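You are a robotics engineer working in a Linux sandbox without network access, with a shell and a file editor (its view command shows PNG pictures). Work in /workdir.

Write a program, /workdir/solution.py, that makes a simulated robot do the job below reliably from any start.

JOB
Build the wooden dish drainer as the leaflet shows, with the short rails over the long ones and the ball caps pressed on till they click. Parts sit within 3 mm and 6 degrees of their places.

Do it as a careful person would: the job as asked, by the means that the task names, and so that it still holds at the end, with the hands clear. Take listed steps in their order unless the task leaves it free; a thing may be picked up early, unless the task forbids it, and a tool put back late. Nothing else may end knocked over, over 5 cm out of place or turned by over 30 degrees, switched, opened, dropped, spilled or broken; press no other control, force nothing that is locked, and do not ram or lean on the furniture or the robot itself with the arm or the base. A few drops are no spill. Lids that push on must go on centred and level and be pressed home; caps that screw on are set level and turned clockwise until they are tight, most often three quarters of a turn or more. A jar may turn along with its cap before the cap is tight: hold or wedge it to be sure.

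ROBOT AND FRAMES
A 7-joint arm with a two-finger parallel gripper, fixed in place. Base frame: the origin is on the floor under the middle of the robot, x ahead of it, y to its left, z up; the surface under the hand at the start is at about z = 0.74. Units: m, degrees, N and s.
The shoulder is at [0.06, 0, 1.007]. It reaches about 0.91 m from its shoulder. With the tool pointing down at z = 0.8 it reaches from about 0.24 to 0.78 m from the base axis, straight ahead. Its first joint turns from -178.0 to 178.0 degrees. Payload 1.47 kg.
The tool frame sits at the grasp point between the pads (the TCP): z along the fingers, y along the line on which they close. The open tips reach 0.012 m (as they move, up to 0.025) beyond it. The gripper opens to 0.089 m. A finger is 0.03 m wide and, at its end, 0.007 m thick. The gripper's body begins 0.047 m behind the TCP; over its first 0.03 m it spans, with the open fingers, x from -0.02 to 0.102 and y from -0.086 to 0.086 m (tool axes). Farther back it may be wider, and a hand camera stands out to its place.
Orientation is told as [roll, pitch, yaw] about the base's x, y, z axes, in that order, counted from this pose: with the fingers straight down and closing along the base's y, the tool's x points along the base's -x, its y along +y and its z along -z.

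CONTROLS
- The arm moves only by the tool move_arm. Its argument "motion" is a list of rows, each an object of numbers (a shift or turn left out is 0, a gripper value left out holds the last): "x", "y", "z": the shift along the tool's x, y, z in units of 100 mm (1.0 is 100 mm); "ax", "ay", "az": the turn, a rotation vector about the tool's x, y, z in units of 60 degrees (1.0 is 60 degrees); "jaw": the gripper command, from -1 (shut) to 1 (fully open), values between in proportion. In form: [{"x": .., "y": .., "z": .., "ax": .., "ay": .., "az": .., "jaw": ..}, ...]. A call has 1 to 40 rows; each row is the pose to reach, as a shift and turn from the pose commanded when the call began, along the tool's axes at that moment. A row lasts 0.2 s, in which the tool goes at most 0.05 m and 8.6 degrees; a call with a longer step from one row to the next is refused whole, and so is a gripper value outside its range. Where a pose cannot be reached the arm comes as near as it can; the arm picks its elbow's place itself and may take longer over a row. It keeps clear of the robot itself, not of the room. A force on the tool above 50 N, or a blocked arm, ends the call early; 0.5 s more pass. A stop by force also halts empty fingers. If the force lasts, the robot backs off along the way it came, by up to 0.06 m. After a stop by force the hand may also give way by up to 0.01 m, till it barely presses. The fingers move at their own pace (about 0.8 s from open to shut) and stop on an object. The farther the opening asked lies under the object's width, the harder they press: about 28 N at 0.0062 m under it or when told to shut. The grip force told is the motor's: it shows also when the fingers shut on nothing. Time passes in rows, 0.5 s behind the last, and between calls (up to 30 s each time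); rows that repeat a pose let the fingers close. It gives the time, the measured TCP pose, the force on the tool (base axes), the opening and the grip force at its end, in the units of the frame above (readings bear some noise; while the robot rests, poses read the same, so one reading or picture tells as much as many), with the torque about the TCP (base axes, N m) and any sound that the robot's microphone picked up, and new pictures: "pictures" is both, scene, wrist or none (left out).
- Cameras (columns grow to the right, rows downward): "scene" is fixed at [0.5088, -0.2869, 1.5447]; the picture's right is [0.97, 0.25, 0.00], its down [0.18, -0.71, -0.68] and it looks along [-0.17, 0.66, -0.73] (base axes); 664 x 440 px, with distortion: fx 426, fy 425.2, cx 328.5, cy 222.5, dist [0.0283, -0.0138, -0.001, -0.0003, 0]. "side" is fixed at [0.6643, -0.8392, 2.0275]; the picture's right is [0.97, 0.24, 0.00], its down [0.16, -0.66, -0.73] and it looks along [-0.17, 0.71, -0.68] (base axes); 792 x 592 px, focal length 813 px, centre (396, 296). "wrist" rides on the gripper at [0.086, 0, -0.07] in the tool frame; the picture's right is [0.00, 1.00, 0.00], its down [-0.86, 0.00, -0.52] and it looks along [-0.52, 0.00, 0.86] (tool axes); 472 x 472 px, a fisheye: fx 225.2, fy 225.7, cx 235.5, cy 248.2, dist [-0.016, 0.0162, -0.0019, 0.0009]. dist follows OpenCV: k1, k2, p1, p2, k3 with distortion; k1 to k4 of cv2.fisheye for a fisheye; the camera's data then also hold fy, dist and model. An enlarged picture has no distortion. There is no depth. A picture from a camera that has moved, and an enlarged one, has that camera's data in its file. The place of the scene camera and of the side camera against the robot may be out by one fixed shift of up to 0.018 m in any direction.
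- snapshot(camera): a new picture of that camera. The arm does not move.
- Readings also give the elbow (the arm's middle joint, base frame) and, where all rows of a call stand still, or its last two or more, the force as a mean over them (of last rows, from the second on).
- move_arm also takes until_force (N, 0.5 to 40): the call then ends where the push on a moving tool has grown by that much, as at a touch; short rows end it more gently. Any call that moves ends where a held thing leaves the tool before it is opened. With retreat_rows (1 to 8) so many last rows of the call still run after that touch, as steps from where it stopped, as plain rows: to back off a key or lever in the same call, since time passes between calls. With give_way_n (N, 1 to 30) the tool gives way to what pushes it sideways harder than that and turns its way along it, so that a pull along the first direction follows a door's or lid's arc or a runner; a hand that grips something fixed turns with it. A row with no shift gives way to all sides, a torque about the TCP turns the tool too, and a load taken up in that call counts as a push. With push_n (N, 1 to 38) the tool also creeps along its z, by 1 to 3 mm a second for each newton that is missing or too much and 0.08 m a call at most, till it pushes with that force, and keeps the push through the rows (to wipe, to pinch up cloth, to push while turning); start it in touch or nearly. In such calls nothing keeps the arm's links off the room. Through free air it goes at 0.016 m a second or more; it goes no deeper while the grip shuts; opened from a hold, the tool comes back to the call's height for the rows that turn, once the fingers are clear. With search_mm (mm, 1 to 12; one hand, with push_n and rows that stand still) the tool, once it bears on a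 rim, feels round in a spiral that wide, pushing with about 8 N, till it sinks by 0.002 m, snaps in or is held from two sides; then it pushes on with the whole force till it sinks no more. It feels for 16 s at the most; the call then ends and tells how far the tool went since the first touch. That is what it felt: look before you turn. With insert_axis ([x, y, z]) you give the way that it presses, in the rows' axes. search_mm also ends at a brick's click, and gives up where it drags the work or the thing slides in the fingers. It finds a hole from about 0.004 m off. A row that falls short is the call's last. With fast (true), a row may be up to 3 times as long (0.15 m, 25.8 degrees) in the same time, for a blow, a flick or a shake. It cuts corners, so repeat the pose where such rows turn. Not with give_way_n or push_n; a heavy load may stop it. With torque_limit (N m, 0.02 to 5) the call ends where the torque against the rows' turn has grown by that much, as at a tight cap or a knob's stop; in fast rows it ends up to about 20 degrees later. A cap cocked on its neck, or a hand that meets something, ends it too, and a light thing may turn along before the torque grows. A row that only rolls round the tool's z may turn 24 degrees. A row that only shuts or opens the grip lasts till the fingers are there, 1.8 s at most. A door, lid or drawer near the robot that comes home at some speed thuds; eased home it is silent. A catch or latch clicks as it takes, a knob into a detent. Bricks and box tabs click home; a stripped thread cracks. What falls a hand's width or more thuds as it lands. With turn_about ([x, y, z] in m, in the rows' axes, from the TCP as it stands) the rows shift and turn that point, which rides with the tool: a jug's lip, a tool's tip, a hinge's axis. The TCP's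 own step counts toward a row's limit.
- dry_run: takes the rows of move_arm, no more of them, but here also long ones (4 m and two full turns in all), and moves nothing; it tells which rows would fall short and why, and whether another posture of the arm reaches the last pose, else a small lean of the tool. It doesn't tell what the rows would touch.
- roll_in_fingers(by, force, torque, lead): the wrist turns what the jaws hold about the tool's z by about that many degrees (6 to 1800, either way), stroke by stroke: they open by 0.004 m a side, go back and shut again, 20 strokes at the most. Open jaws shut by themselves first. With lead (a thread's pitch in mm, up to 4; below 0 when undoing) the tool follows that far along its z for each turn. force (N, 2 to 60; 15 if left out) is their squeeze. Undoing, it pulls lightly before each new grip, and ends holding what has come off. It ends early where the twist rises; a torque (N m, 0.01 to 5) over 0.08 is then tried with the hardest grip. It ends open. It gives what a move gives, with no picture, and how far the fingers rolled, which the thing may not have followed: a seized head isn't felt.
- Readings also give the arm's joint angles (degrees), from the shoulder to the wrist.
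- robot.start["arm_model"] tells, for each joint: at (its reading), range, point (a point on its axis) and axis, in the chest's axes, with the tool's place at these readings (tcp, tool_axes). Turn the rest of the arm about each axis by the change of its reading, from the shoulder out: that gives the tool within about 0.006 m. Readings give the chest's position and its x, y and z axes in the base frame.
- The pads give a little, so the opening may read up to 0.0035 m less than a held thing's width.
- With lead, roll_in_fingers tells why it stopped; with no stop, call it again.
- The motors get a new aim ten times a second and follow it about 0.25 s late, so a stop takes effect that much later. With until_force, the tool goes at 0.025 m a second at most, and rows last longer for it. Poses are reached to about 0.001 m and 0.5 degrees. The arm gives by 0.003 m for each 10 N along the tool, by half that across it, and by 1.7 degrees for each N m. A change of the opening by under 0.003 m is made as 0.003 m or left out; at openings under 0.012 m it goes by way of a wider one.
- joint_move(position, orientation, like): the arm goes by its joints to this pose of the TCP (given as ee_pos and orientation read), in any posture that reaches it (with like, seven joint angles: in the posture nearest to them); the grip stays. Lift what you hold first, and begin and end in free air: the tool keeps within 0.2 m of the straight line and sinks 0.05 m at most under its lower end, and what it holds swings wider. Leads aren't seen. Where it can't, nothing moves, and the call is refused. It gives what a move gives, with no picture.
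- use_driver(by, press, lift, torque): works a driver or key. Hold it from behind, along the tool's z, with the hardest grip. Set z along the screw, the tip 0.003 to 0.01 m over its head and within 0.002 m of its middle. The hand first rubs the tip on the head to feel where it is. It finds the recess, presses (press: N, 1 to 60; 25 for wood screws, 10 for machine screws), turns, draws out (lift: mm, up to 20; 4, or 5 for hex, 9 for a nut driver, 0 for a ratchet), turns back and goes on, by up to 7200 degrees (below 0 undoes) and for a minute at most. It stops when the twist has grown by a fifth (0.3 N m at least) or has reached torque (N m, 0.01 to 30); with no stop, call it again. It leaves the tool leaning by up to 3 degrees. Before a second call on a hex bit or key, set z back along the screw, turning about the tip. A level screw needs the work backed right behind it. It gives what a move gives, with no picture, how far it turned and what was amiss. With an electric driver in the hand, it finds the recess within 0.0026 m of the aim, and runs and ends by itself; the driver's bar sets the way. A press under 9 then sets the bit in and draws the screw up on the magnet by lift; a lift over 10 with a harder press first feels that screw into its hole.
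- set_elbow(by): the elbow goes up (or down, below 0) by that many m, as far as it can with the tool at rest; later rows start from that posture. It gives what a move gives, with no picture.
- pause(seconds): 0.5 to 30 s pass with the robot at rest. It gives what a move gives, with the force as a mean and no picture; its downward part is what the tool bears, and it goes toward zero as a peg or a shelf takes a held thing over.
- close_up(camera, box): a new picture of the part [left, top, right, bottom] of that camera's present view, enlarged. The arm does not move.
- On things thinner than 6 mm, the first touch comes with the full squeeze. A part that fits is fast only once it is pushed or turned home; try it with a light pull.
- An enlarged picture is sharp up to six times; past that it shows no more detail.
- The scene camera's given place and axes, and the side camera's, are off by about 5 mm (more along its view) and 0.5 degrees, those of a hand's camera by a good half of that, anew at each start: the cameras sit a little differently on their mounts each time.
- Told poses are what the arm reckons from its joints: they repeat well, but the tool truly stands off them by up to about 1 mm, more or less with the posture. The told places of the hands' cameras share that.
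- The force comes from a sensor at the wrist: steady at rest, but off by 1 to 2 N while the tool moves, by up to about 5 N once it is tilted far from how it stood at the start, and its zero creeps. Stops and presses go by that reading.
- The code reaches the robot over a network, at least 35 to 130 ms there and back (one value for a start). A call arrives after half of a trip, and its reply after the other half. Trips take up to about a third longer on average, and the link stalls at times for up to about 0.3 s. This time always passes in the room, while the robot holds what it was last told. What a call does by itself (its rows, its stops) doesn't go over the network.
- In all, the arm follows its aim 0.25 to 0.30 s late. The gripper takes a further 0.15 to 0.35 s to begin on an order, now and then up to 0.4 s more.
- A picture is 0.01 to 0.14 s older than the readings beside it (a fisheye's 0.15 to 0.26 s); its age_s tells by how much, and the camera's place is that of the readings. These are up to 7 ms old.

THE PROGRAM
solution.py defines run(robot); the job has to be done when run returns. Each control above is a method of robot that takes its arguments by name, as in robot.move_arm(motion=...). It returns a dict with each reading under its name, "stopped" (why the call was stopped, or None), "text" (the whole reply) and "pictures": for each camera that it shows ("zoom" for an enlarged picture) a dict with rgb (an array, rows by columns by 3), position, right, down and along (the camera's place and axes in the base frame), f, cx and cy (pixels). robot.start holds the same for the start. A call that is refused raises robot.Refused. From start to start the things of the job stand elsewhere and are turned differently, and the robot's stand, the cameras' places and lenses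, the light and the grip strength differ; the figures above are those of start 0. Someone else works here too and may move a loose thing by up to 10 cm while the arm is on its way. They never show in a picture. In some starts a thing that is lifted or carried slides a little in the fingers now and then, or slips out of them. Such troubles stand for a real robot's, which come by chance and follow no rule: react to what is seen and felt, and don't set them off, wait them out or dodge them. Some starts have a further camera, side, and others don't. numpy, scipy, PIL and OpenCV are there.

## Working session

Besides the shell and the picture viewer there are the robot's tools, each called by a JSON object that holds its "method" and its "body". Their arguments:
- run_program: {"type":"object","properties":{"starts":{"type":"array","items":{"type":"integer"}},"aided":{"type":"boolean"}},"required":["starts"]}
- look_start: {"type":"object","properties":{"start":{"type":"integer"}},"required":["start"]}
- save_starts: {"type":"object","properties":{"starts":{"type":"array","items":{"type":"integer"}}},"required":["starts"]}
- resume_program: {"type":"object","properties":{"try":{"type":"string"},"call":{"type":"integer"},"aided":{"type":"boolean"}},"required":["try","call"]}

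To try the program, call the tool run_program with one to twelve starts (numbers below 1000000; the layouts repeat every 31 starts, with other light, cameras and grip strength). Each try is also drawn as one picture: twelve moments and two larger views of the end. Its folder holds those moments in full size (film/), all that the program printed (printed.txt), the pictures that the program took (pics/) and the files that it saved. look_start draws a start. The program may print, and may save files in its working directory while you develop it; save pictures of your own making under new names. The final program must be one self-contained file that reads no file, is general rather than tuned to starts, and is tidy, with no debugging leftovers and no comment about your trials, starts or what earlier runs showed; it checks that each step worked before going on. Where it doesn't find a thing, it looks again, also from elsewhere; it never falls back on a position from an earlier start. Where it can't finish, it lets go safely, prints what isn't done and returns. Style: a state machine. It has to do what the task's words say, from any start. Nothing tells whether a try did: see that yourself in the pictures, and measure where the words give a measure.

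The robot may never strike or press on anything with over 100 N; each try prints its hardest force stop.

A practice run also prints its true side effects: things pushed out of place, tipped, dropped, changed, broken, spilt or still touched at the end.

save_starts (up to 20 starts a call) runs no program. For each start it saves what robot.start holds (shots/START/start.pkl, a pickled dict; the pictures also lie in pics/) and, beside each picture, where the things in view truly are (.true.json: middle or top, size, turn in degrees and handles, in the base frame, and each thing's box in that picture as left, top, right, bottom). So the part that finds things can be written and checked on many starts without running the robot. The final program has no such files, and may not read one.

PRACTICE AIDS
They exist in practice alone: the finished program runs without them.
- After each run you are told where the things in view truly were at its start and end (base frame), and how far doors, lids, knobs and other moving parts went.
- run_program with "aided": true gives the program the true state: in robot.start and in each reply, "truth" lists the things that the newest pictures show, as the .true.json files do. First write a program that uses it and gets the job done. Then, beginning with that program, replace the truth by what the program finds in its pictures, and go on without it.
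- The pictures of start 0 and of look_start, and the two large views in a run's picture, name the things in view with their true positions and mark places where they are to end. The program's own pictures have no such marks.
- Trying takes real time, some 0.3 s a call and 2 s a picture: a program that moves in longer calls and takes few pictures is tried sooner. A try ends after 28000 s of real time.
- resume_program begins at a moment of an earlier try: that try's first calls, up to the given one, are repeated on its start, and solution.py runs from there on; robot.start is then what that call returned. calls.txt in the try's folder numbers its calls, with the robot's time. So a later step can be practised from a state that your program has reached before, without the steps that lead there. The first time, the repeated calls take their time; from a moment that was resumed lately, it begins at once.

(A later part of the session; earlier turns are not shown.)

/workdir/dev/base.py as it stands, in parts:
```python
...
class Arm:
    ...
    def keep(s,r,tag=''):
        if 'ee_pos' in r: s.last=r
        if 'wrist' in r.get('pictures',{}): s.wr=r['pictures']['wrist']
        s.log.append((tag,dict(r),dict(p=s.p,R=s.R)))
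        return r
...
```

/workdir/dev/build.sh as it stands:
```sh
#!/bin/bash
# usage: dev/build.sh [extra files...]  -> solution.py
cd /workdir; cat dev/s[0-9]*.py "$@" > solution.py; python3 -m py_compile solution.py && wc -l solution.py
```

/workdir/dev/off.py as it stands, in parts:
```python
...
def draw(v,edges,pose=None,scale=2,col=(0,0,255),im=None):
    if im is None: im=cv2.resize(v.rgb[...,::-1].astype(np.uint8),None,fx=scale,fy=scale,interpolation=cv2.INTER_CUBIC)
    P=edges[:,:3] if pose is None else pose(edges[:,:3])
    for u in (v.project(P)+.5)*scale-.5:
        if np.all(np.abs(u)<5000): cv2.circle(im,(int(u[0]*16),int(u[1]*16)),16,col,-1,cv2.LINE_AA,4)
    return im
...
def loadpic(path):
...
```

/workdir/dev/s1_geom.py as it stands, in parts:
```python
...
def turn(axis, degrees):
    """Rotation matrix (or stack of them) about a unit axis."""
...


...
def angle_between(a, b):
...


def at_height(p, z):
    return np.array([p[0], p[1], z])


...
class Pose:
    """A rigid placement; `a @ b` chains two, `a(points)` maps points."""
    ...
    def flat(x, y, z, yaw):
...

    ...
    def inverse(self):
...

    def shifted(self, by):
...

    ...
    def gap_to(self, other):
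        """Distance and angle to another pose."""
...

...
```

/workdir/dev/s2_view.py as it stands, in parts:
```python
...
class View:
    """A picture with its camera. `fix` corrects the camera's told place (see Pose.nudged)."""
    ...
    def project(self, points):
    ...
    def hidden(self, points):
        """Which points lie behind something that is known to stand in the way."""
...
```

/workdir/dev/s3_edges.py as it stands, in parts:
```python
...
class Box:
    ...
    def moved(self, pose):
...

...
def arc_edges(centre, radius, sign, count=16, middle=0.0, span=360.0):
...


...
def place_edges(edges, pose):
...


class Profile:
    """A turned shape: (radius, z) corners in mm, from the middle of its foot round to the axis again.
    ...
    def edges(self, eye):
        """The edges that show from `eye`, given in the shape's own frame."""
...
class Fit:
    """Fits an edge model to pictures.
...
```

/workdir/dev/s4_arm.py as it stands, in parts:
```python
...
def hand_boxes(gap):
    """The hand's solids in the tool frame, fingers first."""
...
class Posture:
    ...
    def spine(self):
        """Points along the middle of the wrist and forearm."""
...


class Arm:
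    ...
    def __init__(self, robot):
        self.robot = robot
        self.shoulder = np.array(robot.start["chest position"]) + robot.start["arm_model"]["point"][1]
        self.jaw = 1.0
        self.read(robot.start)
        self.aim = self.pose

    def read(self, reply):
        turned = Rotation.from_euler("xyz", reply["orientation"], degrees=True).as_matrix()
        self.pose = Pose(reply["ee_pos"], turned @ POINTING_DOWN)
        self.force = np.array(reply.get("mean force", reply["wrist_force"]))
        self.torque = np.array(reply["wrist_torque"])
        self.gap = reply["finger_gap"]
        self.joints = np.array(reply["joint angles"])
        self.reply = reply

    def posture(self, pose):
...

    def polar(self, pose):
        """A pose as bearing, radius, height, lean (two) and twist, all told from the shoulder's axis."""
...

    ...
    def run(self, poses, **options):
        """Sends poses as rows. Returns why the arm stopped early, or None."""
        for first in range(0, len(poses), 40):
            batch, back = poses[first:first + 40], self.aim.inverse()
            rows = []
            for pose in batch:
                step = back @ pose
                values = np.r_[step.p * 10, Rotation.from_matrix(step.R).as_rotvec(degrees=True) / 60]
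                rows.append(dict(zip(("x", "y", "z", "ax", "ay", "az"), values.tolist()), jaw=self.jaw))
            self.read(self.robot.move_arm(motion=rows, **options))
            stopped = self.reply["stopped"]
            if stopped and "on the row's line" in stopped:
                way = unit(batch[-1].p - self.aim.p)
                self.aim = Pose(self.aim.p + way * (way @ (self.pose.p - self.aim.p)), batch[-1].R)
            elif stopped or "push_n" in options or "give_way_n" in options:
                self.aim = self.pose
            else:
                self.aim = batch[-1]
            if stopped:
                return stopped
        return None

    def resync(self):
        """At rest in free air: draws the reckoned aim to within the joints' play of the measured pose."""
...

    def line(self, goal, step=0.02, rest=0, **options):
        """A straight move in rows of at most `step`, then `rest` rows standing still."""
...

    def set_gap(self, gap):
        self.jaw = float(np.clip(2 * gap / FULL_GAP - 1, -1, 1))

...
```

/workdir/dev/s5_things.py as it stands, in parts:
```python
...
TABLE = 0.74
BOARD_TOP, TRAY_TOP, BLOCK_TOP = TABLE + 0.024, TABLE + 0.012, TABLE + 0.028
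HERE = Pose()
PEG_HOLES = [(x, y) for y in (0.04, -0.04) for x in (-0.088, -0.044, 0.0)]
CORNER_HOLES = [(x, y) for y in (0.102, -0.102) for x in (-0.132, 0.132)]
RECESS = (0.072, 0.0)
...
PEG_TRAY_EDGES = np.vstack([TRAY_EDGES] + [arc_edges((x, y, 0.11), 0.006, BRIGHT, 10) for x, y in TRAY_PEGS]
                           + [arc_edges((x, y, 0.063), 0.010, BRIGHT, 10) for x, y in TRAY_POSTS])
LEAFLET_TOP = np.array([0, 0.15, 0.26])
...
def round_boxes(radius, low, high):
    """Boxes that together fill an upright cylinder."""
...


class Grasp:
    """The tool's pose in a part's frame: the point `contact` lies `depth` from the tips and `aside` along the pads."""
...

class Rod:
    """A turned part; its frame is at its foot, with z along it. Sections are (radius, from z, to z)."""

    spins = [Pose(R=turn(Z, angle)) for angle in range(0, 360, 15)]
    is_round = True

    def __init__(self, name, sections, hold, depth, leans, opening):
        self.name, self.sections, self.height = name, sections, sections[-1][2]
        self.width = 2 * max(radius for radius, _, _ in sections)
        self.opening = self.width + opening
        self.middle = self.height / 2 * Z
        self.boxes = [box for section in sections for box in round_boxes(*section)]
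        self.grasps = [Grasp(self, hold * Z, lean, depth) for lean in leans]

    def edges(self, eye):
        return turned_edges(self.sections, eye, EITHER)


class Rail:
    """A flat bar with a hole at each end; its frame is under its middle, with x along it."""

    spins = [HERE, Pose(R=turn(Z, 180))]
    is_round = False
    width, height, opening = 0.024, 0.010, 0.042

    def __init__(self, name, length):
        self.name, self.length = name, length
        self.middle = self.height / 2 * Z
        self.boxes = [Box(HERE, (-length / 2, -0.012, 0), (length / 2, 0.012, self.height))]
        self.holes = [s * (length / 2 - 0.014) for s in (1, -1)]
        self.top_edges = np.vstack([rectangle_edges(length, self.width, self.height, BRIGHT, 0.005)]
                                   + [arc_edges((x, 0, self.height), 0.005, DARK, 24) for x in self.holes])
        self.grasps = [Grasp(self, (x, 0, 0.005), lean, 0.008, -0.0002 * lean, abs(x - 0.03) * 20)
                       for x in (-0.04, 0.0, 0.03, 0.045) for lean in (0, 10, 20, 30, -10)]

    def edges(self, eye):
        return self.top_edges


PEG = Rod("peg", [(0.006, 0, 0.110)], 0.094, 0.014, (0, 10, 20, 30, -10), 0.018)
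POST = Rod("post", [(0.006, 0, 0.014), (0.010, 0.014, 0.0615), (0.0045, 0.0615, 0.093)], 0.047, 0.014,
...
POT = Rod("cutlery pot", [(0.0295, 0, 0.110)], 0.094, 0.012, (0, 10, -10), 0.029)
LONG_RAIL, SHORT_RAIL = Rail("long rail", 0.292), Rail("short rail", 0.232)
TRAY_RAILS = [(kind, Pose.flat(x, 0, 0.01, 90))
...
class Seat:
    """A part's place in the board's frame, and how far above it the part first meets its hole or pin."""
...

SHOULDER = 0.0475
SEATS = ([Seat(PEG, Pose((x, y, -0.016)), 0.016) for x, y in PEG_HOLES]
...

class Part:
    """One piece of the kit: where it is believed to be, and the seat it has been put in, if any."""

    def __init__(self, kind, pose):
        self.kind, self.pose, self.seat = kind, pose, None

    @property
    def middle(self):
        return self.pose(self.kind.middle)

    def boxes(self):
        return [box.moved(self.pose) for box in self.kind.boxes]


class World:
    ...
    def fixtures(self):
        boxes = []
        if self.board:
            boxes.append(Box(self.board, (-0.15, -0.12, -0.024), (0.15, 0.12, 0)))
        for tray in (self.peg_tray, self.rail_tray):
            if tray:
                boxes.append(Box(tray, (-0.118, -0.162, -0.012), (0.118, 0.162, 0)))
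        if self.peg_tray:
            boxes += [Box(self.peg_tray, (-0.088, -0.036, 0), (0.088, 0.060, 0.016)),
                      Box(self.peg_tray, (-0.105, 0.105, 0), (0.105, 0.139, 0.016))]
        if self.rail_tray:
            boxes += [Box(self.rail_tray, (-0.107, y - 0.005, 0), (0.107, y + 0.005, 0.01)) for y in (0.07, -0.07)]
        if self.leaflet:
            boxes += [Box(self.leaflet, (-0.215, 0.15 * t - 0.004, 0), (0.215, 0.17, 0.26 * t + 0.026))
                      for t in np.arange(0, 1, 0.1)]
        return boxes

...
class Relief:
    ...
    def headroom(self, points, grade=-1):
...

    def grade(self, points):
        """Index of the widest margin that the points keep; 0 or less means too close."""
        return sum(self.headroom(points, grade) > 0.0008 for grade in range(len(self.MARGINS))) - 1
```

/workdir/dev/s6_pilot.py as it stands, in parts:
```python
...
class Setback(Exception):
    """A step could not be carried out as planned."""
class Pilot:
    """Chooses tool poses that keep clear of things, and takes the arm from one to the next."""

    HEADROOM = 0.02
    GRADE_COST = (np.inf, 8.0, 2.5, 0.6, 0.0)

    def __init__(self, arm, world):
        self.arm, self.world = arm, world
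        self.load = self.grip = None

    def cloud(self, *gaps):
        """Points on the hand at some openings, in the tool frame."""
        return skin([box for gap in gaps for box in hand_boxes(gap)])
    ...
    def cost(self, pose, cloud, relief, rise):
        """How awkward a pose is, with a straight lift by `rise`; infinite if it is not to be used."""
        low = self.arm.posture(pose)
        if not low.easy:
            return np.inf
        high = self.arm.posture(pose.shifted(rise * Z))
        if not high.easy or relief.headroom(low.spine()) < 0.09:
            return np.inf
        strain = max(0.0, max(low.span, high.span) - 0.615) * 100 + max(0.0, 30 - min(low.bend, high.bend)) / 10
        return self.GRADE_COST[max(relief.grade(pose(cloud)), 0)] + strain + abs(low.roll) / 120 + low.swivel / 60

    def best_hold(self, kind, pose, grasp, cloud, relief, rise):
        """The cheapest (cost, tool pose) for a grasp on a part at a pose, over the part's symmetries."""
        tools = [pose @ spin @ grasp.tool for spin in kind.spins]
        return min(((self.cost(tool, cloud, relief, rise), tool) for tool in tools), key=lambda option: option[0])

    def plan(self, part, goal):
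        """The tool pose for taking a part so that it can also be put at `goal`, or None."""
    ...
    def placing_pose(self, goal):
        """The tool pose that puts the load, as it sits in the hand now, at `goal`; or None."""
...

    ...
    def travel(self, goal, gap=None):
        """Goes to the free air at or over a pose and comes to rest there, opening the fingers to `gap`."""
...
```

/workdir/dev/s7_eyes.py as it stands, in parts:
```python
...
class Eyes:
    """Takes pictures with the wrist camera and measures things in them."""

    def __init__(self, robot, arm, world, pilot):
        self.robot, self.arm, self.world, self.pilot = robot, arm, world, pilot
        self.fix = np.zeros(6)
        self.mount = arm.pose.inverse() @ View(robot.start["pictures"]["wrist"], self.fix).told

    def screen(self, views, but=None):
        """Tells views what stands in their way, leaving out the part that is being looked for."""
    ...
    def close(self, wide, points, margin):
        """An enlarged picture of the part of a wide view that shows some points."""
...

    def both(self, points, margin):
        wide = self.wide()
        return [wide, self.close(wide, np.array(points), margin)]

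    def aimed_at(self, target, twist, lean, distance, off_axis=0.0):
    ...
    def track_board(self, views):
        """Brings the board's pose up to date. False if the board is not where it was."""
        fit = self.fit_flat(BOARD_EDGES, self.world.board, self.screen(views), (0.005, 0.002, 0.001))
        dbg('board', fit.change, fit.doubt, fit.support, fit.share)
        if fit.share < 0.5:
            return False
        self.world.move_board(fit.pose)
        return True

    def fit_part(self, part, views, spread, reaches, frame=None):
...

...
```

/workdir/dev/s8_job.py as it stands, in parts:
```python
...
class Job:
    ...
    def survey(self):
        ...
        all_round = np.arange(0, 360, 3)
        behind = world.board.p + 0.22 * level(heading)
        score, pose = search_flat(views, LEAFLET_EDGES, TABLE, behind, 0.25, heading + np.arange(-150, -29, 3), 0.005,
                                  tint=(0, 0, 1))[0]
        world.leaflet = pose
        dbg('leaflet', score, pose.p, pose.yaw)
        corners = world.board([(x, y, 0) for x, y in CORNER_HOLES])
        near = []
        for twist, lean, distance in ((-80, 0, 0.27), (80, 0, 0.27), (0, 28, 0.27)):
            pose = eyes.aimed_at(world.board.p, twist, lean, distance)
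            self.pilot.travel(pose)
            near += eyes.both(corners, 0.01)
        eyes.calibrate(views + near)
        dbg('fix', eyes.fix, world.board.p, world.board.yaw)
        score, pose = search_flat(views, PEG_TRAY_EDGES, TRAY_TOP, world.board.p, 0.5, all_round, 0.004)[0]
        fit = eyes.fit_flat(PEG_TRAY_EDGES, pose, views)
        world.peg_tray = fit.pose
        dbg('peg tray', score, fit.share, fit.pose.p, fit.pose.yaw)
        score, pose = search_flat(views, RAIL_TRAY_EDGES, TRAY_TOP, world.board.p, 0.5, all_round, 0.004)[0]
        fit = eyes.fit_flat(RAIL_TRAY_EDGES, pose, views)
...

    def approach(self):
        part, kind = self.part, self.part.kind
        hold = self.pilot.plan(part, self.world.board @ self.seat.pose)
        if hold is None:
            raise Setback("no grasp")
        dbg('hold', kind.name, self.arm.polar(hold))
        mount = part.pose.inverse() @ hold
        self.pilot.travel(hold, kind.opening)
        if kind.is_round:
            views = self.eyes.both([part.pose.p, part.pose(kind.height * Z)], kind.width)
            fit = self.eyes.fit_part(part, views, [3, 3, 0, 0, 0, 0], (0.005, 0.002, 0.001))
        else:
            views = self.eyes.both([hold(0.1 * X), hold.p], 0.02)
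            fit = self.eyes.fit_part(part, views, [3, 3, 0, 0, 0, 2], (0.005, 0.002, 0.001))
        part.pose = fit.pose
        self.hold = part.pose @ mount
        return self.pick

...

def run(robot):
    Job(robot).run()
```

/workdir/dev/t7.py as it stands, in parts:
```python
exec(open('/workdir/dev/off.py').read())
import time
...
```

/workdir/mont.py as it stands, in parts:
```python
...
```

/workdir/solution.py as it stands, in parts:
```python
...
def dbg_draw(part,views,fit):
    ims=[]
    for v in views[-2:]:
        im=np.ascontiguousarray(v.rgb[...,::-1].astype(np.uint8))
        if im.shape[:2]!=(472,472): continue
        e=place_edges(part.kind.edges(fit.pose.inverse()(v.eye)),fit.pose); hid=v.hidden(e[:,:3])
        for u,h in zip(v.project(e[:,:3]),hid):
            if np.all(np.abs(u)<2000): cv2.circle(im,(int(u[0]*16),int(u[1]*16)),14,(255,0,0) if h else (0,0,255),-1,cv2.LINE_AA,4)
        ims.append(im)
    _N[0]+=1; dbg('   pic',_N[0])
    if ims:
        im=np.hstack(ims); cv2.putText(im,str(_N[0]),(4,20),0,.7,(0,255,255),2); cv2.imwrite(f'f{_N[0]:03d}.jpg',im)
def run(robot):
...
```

```bash
cd /workdir; python3 - <<'E'
import re
p='dev/s5_things.py'; s=open(p).read()
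s=s.replace("BOARD_TOP, TRAY_TOP, BLOCK_TOP = TABLE + 0.024, TABLE + 0.012, TABLE + 0.028","BOARD_TOP, TRAY_TOP = TABLE + 0.024, TABLE + 0.012")
a=s.index("class Rod:"); b=s.index("class Rail:")
s=s[:a]+'''class Rod:
    """A turned part; its frame is at its foot, with z along it. `sections` (radius, from z, to z) enclose it."""

    spins = [Pose(R=turn(Z, angle)) for angle in range(0, 360, 15)]
    is_round = True

    def __init__(self, name, profile, sections, hold, depth, leans, opening):
        self.name, self.edges, self.height = name, profile.edges, profile.height
        self.width = 2 * profile.radius
        self.opening = self.width + opening
        self.middle = self.height / 2 * Z
        self.boxes = [box for section in sections for box in round_boxes(*section)]
        self.grasps = [Grasp(self, hold * Z, lean, depth) for lean in leans]


'''+s[b:]
a=s.index("PEG = Rod("); b=s.index("LONG_RAIL, SHORT_RAIL =")
s=s[:a]+'''PEG = Rod("peg", Profile([(0, 0), (4.5, 0), (6, 1.5), (6, 108.5), (4.5, 110), (0, 110)], ()),
          [(0.006, 0, 0.110)], 0.094, 0.014, (0, 10, 20, 30, -10), 0.018)
POST = Rod("post", Profile([(0, 0), (4.5, 0), (6, 1.5), (6, 16), (10, 16), (10, 62), (4.5, 62), (4.5, 91.5), (3, 93),
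                            (0, 93)], (5,)),
           [(0.006, 0, 0.016), (0.010, 0.016, 0.062), (0.0045, 0.062, 0.093)], 0.047, 0.014,
           (0, 10, 20, 30, 40, -10), 0.018)
POT = Rod("cutlery pot", Profile([(0, 0), (29.5, 0), (29.5, 110), (27, 110), (27, 3), (0, 3)], (2, 3)),
          [(0.0295, 0, 0.110)], 0.094, 0.012, (0, 10, -10), 0.029)
'''+s[b:]
a=s.index("SHOULDER = 0.0475"); b=s.index("class Part:")
s=s[:a]+'''SEATS = ([Seat(PEG, Pose((x, y, -0.018)), 0.018) for x, y in PEG_HOLES]
         + [Seat(POST, Pose((x, y, -0.016)), 0.016) for x, y in CORNER_HOLES]
         + [Seat(LONG_RAIL, Pose((0, y, 0.046)), 0.031) for y in (0.102, -0.102)]
         + [Seat(SHORT_RAIL, Pose.flat(x, 0, 0.056, 90), 0.021) for x in (-0.132, 0.132)]
         + [Seat(POT, Pose((*RECESS, -0.012)), 0.012)])


'''+s[b:]
s=s.replace("(0.088, 0.060, 0.016))","(0.088, 0.060, 0.018))").replace("(0.105, 0.139, 0.016))","(0.105, 0.139, 0.018))")
s=s.replace("arc_edges((x, y, 0.063), 0.010","arc_edges((x, y, 0.064), 0.010")
open(p,'w').write(s)
E
grep -n "fit post\|fit long\|pic " runs/009_start1/debug.txt | sed -n 36,66p; sed -n 1,12p runs/009_start1/calls.txt; ls runs/009_start1/pics | grep zoom.png | tr '\n' ' '
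```

```text
191:   pic 27
195:fit post [ 0.5507 -0.4015  0.754 ] [ 0.4399 -1.6017  0.      0.      0.      0.    ] [0.0995 0.1109 0.     0.     0.     0.    ] 77 0.5662
196:   pic 28
204:fit post [ 0.3115 -0.1167  0.7843] [-0.9959 -0.5932  0.0971 -0.2505 -0.2948 -0.0035] [0.4422 0.0526 0.2998 0.0821 0.344  0.3   ] 79 0.6077
205:   pic 29
211:fit post [ 0.3048 -0.113   0.7498] [-0.1594  0.196  -0.1825  0.5463 -0.2938  0.    ] [0.1308 0.2406 0.7892 0.2849 0.1671 0.    ] 92 0.6765
212:   pic 30
216:fit long rail [0.4539 0.2802 0.762 ] [-0.16   -0.7851  0.      0.      0.      0.0004] [0.0557 0.0466 0.     0.     0.     0.0268] 208 0.8062
217:   pic 31
225:fit long rail [0.5108 0.0157 0.8613] [ 0.5998  0.7065 -0.358  -0.1127 -0.189  -0.3089] [0.0635 0.0752 0.1708 0.2896 0.0836 0.0615] 138 0.6053
226:   pic 32
232:fit long rail [0.5115 0.0139 0.8097] [ 0.2912  0.1143 -1.805   0.3497  0.2568  0.1667] [0.0871 0.2618 0.2151 1.7116 0.1007 0.0298] 132 0.5946
233:   pic 33
237:fit long rail [0.449  0.3925 0.762 ] [ 0.3403 -0.3842  0.      0.      0.     -0.0369] [0.0526 0.0416 0.     0.     0.     0.0245] 224 0.875
238:   pic 34
1 7.7 s joint_move
2 8.6 s move_arm
3 8.7 s snapshot
4 12.9 s move_arm
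5 13.0 s snapshot
6 18.2 s move_arm
7 18.3 s snapshot
8 23.6 s move_arm
9 23.6 s snapshot
10 23.7 s close_up
11 30.2 s move_arm
12 30.2 s snapshot
014_zoom.png 018_zoom.png 021_zoom.png 025_zoom.png 034_zoom.png 042_zoom.png 046_zoom.png 055_zoom.png 063_zoom.png 067_zoom.png 076_zoom.png 084_zoom.png 088_zoom.png 096_zoom.png 105_zoom.png 108_zoom.png 117_zoom.png 125_zoom.png 128_zoom.png 136_zoom.png 144_zoom.png 148_zoom.png 156_zoom.png 163_zoom.png 167_zoom.png 174_zoom.png 183_zoom.png 187_zoom.png 195_zoom.png 203_zoom.png 207_zoom.png 214_zoom.png 224_zoom.png 227_zoom.png 236_zoom.png 245_zoom.png 248_zoom.png 
```

```bash
cd /workdir; cat > dev/t8.py <<'E'
exec(open('/workdir/dev/off.py').read())
import re,time
fix=np.array([-2.9221,-1.2508,-2.2278,-0.0026,0.13,0.1505])
zs=sorted(glob.glob('runs/009_start1/pics/*_zoom.png'))[3:]
fits=[l for l in open('runs/009_start1/debug.txt') if l.startswith('fit ')]
ims=[]
for i in (0,1,2,18,19,20):
    l=fits[i]; p=np.array(re.search(r'\[(.*?)\]',l).group(1).split(),float); kind=PEG if 'peg' in l else POST
    z=zs[i][:-4]; n=int(z.split('/')[-1][:3])
    views=[View(loadpic(f'runs/009_start1/pics/{n-1:03d}_wrist'),fix),View(loadpic(z),fix)]
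    tool=views[0].told@Pose((0.086,0,-0.07),np.array([[0,1,0],[-.857,0,-.515],[-.515,0,.857]]).T).inverse()
    for v in views: v.screens=[b.moved(tool) for b in hand_boxes(kind.width if i%3==1 else kind.opening)]
    t=time.time()
    f=Fit(kind.edges,Pose(p),views,[3,3,3,3,3,0],(.003,.0015,.0008))
    print(i,kind.name,f.pose.p.round(4),f.change.round(2),f.doubt.round(2),f.support,round(f.share,2),round(time.time()-t,2))
    ims.append(draw(views[1],kind.edges(f.pose.inverse()(views[1].eye)),f.pose,scale=1.4))
cv2.imwrite('v/a.png',np.vstack([np.hstack(ims[:3]),np.hstack(ims[3:])]))
E
python3 dev/t8.py
```

```text
0 peg [ 0.4118 -0.2454  0.7518] [ 0.12 -0.25 -0.15 -0.5  -0.66  0.  ] [0.36 0.2  0.67 0.16 0.3  0.  ] 142 0.76 0.04
1 peg [0.4511 0.1032 0.7851] [ 0.38 -0.15  1.01 -0.63  0.58  0.  ] [0.28 0.11 0.62 0.14 0.35 0.  ] 93 0.65 0.04
2 peg [0.4531 0.1035 0.7468] [ 0.66  0.28  0.63 -0.12 -0.02  0.  ] [0.47 0.15 0.76 0.13 0.39 0.  ] 117 0.62 0.04
18 post [ 0.5512 -0.2273  0.7536] [ 0.32  0.44 -0.43  0.06 -0.72  0.  ] [0.12 0.21 0.59 0.22 0.11 0.  ] 108 0.48 0.05
19 post [0.5139 0.1473 0.7841] [1.36 0.31 0.37 0.07 0.21 0.  ] [0.14 0.08 0.19 0.08 0.18 0.  ] 122 0.66 0.04
20 post [0.5141 0.1474 0.749 ] [ 0.65  0.21 -1.45 -0.3   0.5   0.  ] [0.17 0.09 0.5  0.09 0.17 0.  ] 147 0.66 0.04
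```

View /workdir/v/a.png

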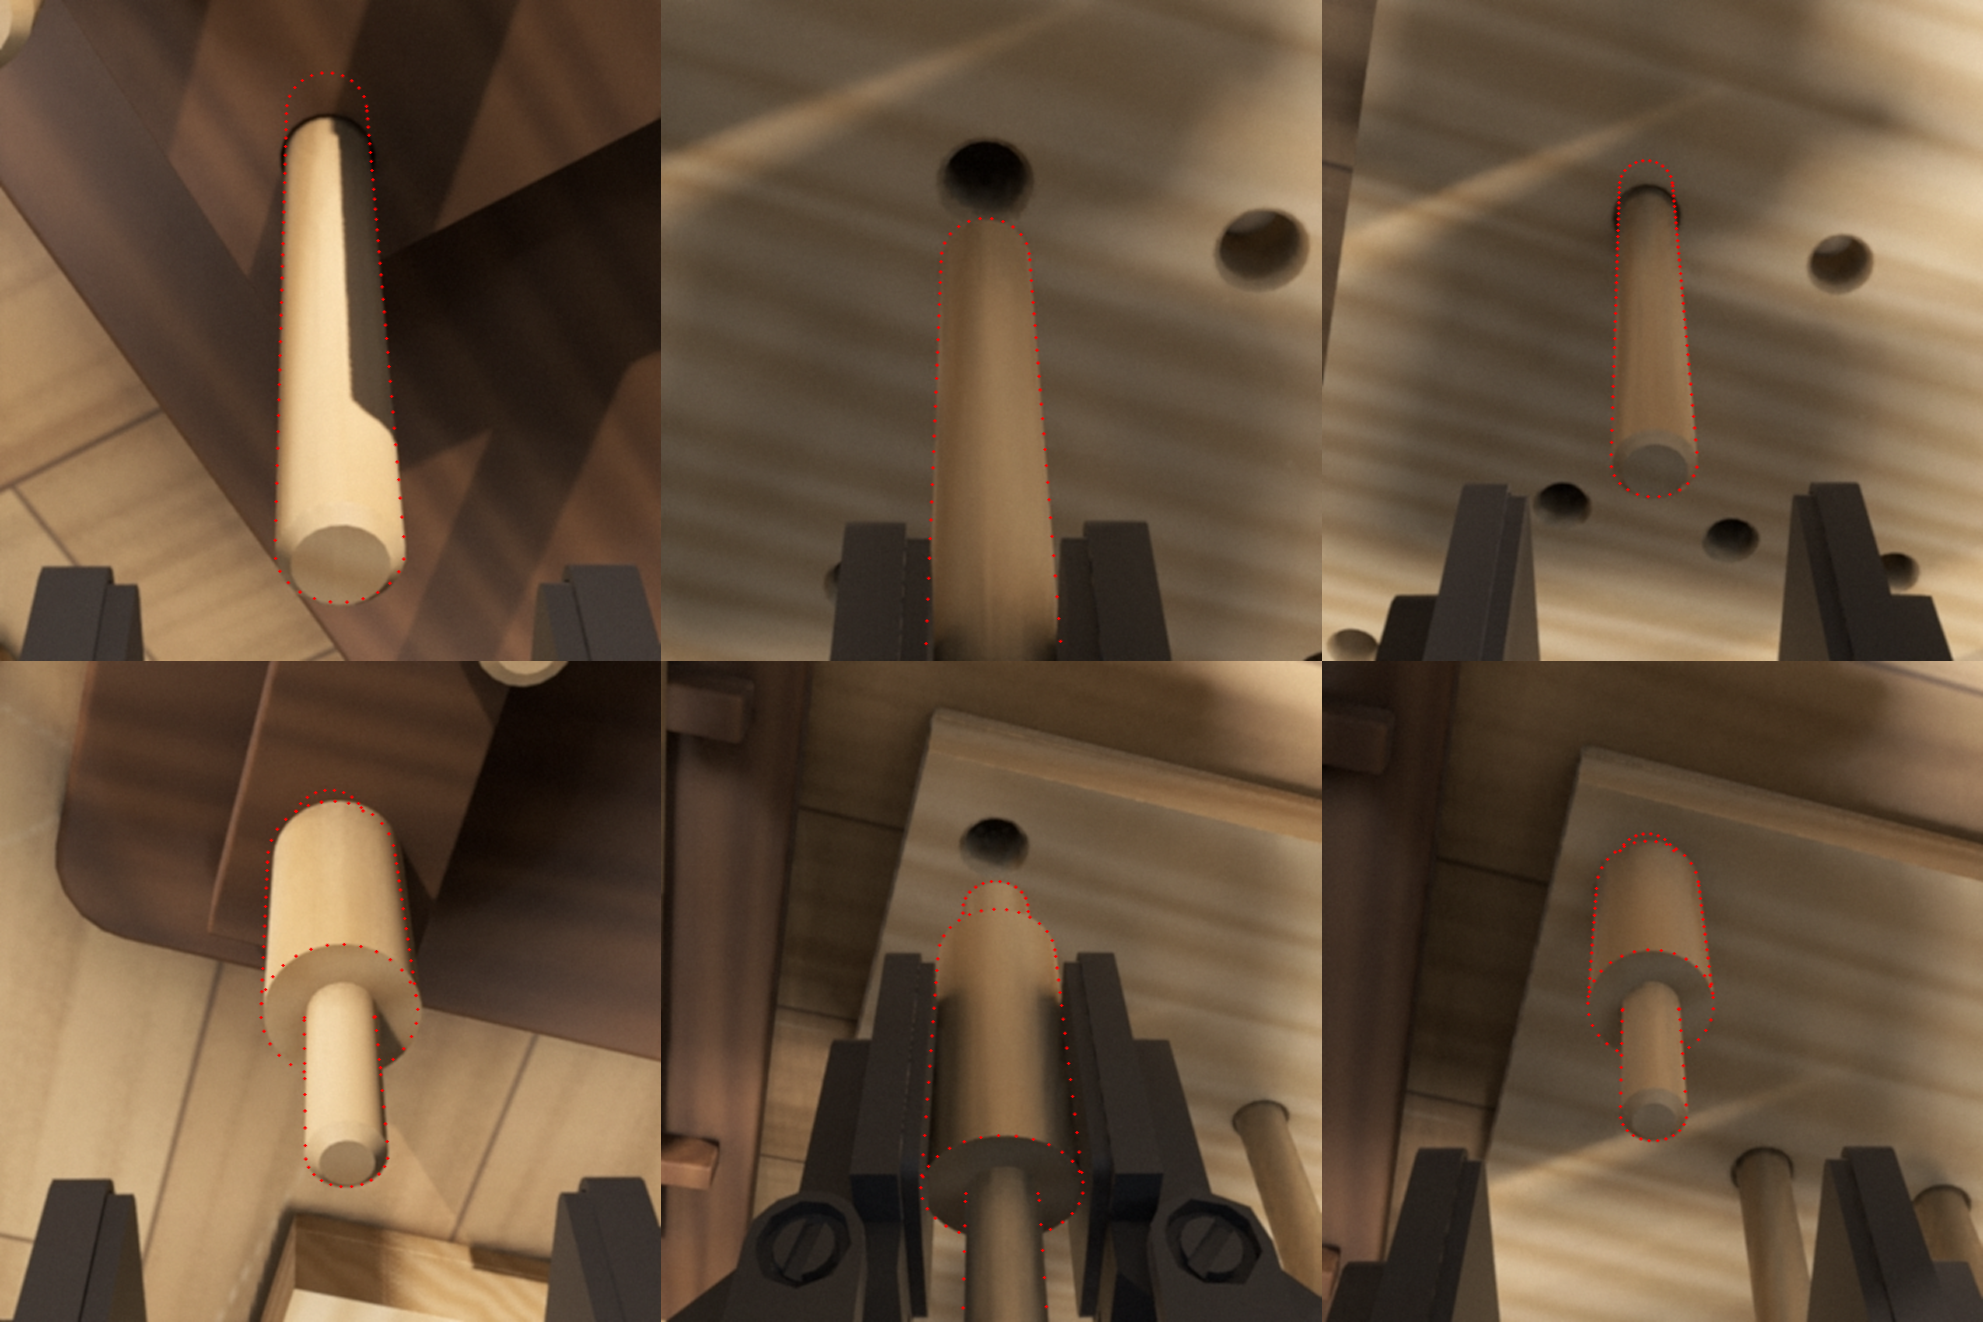

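```bash
cd /workdir; python3 - <<'E'
p='dev/s5_things.py'; s=open(p).read()
s=s.replace("(4.5, 110), (0, 110)], ())","(4.5, 110), (0, 110)], (4,))").replace("(0, 93)], (5,))","(0, 93)], (5, 8))")
open(p,'w').write(s)

p='dev/s4_arm.py'; s=open(p).read()
s=s.replace('''    def set_gap(self, gap):''','''    def press(self, force, rows, **options):
        """Bears straight down with a steady force."""
        return self.run([self.aim] * rows, push_n=force, insert_axis=(-self.aim.R[2]).tolist(), **options)

    def ease(self, idle):
        """Backs off till the force is back at `idle`, its reading in free air."""
        for _ in range(4):
            load = self.force - idle
            if np.linalg.norm(load) < 1.5:
                break
            self.line(self.aim.shifted(load * [0.00015, 0.00015, 0.0005]), 0.005, rest=2)
        self.resync()

    def set_gap(self, gap):''')
open(p,'w').write(s)

p='dev/s6_pilot.py'; s=open(p).read()
s=s.replace("GRADE_COST = (np.inf, 8.0, 2.5, 0.6, 0.0)","GRADE_COST = (np.inf, 50.0, 8.0, 2.5, 0.6, 0.0)")
a=s.index("        low = self.arm.posture(pose)\n"); b=s.index("    def best_hold")
s=s[:a]+'''        low = self.arm.posture(pose)
        if not low.possible:
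            return np.inf
        high = self.arm.posture(pose.shifted(rise * Z))
        if not high.possible or relief.headroom(low.spine()) < 0.09:
            return np.inf
        strain = max(0.0, max(low.span, high.span) - 0.615) * 100 + max(0.0, 30 - min(low.bend, high.bend)) / 10
        strain += abs(low.roll) / 120 + low.swivel / 60 + (0 if low.easy and high.easy else 25)
        return strain + self.GRADE_COST[relief.grade(pose(cloud))]

'''+s[b:]
s=s.replace('''        if stopped:
            raise Setback(stopped)

    def rise''','''        if stopped:
            raise Setback(stopped)
        self.arm.resync()

    def rise''')
s=s.rstrip('\n')+'\n        self.arm.resync()\n'
open(p,'w').write(s)

p='dev/s5_things.py'; s=open(p).read()
s=s.replace('''        """Index of the widest margin that the points keep; 0 or less means too close."""
        return sum(self.headroom(points, grade) > 0.0008 for grade in range(len(self.MARGINS))) - 1''','''        """How many of the margins the points keep."""
        return sum(self.headroom(points, grade) > 0.0008 for grade in range(len(self.MARGINS)))''')
open(p,'w').write(s)

p='dev/s7_eyes.py'; s=open(p).read()
s=s.replace("if fit.share < 0.5:","if fit.share < 0.3:")
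s=s.replace('''    def both(self, points, margin):
        wide = self.wide()
        return [wide, self.close(wide, np.array(points), margin)]
''','''    def look(self, margin, *groups):
        """A wide view, and a close one of each group of points."""
        wide = self.wide()
        return [wide] + [self.close(wide, np.array(points), margin) for points in groups]
''')
open(p,'w').write(s)

p='dev/s8_job.py'; s=open(p).read()
s=s.replace("near += eyes.both(corners, 0.01)","near += eyes.look(0.01, corners)").replace("(0, 28, 0.27)","(0, 14, 0.27)")
a=s.index("    def approach(self):"); b=s.index("def run(robot):")
s=s[:a]+'''    def ends(self, part):
        """Groups of points on a part that are worth a close view."""
        kind = part.kind
        if kind.is_round:
            return [[part.pose.p, part.pose(kind.height * Z)]]
        return [[part.pose((x, 0, 0)), part.pose((0.7 * x, 0, 0))] for x in kind.holes]

    def approach(self):
        part, kind = self.part, self.part.kind
        hold = self.pilot.plan(part, self.world.board @ self.seat.pose)
        if hold is None:
            raise Setback("no grasp")
        dbg('hold', kind.name, self.arm.polar(hold))
        mount = part.pose.inverse() @ hold
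        self.pilot.travel(hold, kind.opening)
        views = self.eyes.look(kind.width, *self.ends(part))
        fit = self.eyes.fit_part(part, views, [3, 3, 0, 0, 0, 0 if kind.is_round else 2], (0.005, 0.002, 0.001))
        if fit.share < 0.3:
            raise Setback("not there")
        part.pose = fit.pose
        self.hold = part.pose @ mount
        return self.pick

    def pick(self):
        arm, part = self.arm, self.part
        arm.line(Pose(at_height(self.hold.p, arm.aim.p[2] - 0.005), self.hold.R), 0.005)
        stopped = arm.line(self.hold, 0.005, rest=1, until_force=6)
        dbg('down', stopped, (arm.pose.p - self.hold.p) * 1000, arm.force)
        if stopped:
            raise Setback(stopped)
        grip = arm.pose.inverse() @ part.pose
        arm.grip(0)
        dbg('shut', arm.gap, arm.force, arm.torque)
        if abs(arm.gap - part.kind.width) > 0.004:
            raise Setback("missed")
        self.pilot.load, self.pilot.grip = part, grip.shifted(-grip(part.kind.middle)[1] * Y)
        self.pilot.rise(0.03)
        return self.carry

    def carry(self):
        goal = self.pilot.placing_pose(self.world.board @ self.seat.pose)
        if goal is None:
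            raise Setback("no way to place")
        dbg('goal', self.arm.polar(goal))
        self.pilot.travel(goal.shifted((self.seat.entry + 0.012) * Z))
        return self.align

    def aligned(self):
        """The tool pose, nearest the present one, that has the load in its seat."""
        seat, held = self.world.board @ self.seat.pose, self.arm.pose @ self.pilot.grip
        spin = (seat.inverse() @ held).yaw
        spin = spin if self.part.kind.is_round else 180 * round(spin / 180)
        return seat @ Pose(R=turn(Z, spin)) @ self.pilot.grip.inverse()

    def align(self):
        arm, part, kind, seat = self.arm, self.part, self.part.kind, self.seat
        part.pose = arm.pose @ self.pilot.grip
        target = self.world.board @ seat.pose
        if kind.is_round:
            views = self.eyes.look(kind.width, [part.pose.p, target(seat.entry * Z)], [part.pose(kind.height * Z)])
        else:
            views = self.eyes.look(0.02, *self.ends(part))
        if not self.eyes.track_board(views):
            raise Setback("board gone")
        self.eyes.fit_part(part, views, [5, 0.5, 5, 0.3, 8, 0.3], (0.008, 0.003, 0.0015, 0.0008), arm.pose)
        fit = self.eyes.fit_part(part, views, [0.5, 0.5, 0.5, 0.3, 0.3, 0.3], (0.0015, 0.0008), arm.pose)
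        self.pilot.grip = arm.pose.inverse() @ fit.pose
        return self.insert

    def insert(self):
        arm, seat = self.arm, self.seat
        goal = self.aligned()
        arm.line(goal.shifted((seat.entry + 0.008) * Z), 0.005)
        arm.line(goal.shifted((seat.entry + 0.003) * Z), 0.003, rest=2)
        idle = arm.force
        dbg('over', (arm.pose.p - goal.p) * 1000, arm.pose.gap_to(goal)[1], idle)
        stopped = arm.line(goal.shifted(-0.008 * Z), 0.003, until_force=5)
        dbg('in', (stopped or '')[:30], (arm.pose.p - goal.p) * 1000, arm.force - idle)
        if arm.pose.p[2] - goal.p[2] > 0.003:
            arm.press(9, 8, give_way_n=1.5)
            dbg('PRESS', arm.reply['stopped'], (arm.pose.p - goal.p) * 1000, arm.force - idle)
            arm.ease(idle)
            dbg('eased', (arm.pose.p - goal.p) * 1000, arm.force - idle)
        if arm.pose.p[2] - goal.p[2] > seat.entry - 0.005:
            arm.press(8, 3, search_mm=4)
            dbg('SEARCH', arm.reply['stopped'], (arm.pose.p - goal.p) * 1000, arm.force - idle)
            arm.ease(idle)
        return self.release

    def release(self):
        arm, part, kind, seat = self.arm, self.part, self.part.kind, self.seat
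        part.pose, part.seat = self.world.board @ seat.pose, seat
        arm.grip(kind.opening)
        self.pilot.load = None
        self.pilot.rise()
        views = self.eyes.look(0.03, *self.ends(part))
        self.eyes.track_board(views)
        self.eyes.fit_part(part, views, [2, 2, 3, 2, 2, 0 if kind.is_round else 1], (0.004, 0.002, 0.001))
        return self.choose


'''+s[b:]
open(p,'w').write(s)
E
cat > dev/dbg.py <<'E'


# ---- development only
import pickle, time, traceback, os
LOG=[]; TRUTH=[[]]
_F=open('debug.txt','w')
def dbg(*a):
    print(*[np.array2string(x,precision=4 if np.abs(x).max(initial=0)<1.3 and len(x)==3 else 2,suppress_small=True,max_line_width=300) if isinstance(x,np.ndarray) else (round(float(x),4) if isinstance(x,(float,np.floating)) else x) for x in a],file=_F,flush=True)
_N=[0]; _DUMP=open('fits.pkl','wb')
def dbg_truth(name,p):
    ts=[t for t in TRUTH[0] if name.split()[-1] in t['name']]
    if not ts: return ''
    t=min(ts,key=lambda t:np.linalg.norm(np.array(t['centre'])-p))
    return f"TRUE-est {np.round((np.array(t['centre'])-p)*1000,1)} tilt {t['tilt']} yaw {t['yaw']}"
def dbg_draw(part,views,fit):
    ims=[]
    for v in views[-3:]:
        im=np.ascontiguousarray(v.rgb[...,::-1].astype(np.uint8))
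        if im.shape[:2]!=(472,472): continue
        e=place_edges(part.kind.edges(fit.pose.inverse()(v.eye)),fit.pose); hid=v.hidden(e[:,:3])
        for u,h in zip(v.project(e[:,:3]),hid):
            if np.all(np.abs(u)<2000): cv2.circle(im,(int(u[0]*16),int(u[1]*16)),14,(255,0,0) if h else (0,0,255),-1,cv2.LINE_AA,4)
        ims.append(im)
    _N[0]+=1; dbg('   pic',_N[0],'tilt',round(float(angle_between(fit.pose.R[:,2],Z)),1),dbg_truth(part.kind.name,fit.pose(part.kind.middle)))
    if ims:
        im=np.hstack(ims); cv2.putText(im,str(_N[0]),(4,20),0,.7,(0,255,255),2); cv2.imwrite(f'f{_N[0]:03d}.jpg',im)
    B=lambda bs:[(b.pose.p,b.pose.R,b.half) for b in bs]
    pickle.dump(dict(n=_N[0],kind=part.kind.name,prior=(part.pose.p,part.pose.R),fit=(fit.pose.p,fit.pose.R),truth=TRUTH[0],tool=_TOOL[0],
        views=[dict(pic=PICS.get(id(v.dist) if 0 else v.told.p.tobytes()+v.centre.tobytes()),pose=(v.pose.p,v.pose.R),screens=B(v.screens)) for v in views]),_DUMP); _DUMP.flush()
PICS={}; _CALL=[0]; _TOOL=[None]
_run=run
class _Spy:
    def __init__(s,r): s._r=r; s.start=r.start; s.Refused=r.Refused
    def __getattr__(s,name):
        f=getattr(s._r,name)
        def g(**k):
            r=f(**k); _CALL[0]+=1
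            if r.get('truth'): TRUTH[0]=r['truth']
            if 'ee_pos' in r: _TOOL[0]=(r['ee_pos'],r['orientation'])
            for c,p in (r.get('pictures') or {}).items():
                PICS[np.array(p['position'],float).tobytes()+np.array([p['cx'],p['cy']]).tobytes()]=f'{_CALL[0]:03d}_{c}'
            t=r.get('text','')
            snd=[l for l in t.split('\n') if 'sound' in l or 'heard' in l or 'click' in l or 'thud' in l]
            if snd or (r.get('stopped') and 'as was asked' not in r['stopped']): dbg('   !! call',_CALL[0],name,r.get('stopped'),snd,[k for k in r if 'sound' in k or 'hear' in k])
            return r
        return g
def run(robot):
    robot.start.setdefault('arm_model',{'point':[0,[.06,0,0]]})
    try: _run(_Spy(robot))
    except Exception as e:
        dbg('CRASH',traceback.format_exc()); print('crash',repr(e)[:100])
    dbg('cpu',time.process_time(),'calls',_CALL[0])
E
dev/build.sh dev/dbg.py
```

```text
1259 solution.py
```

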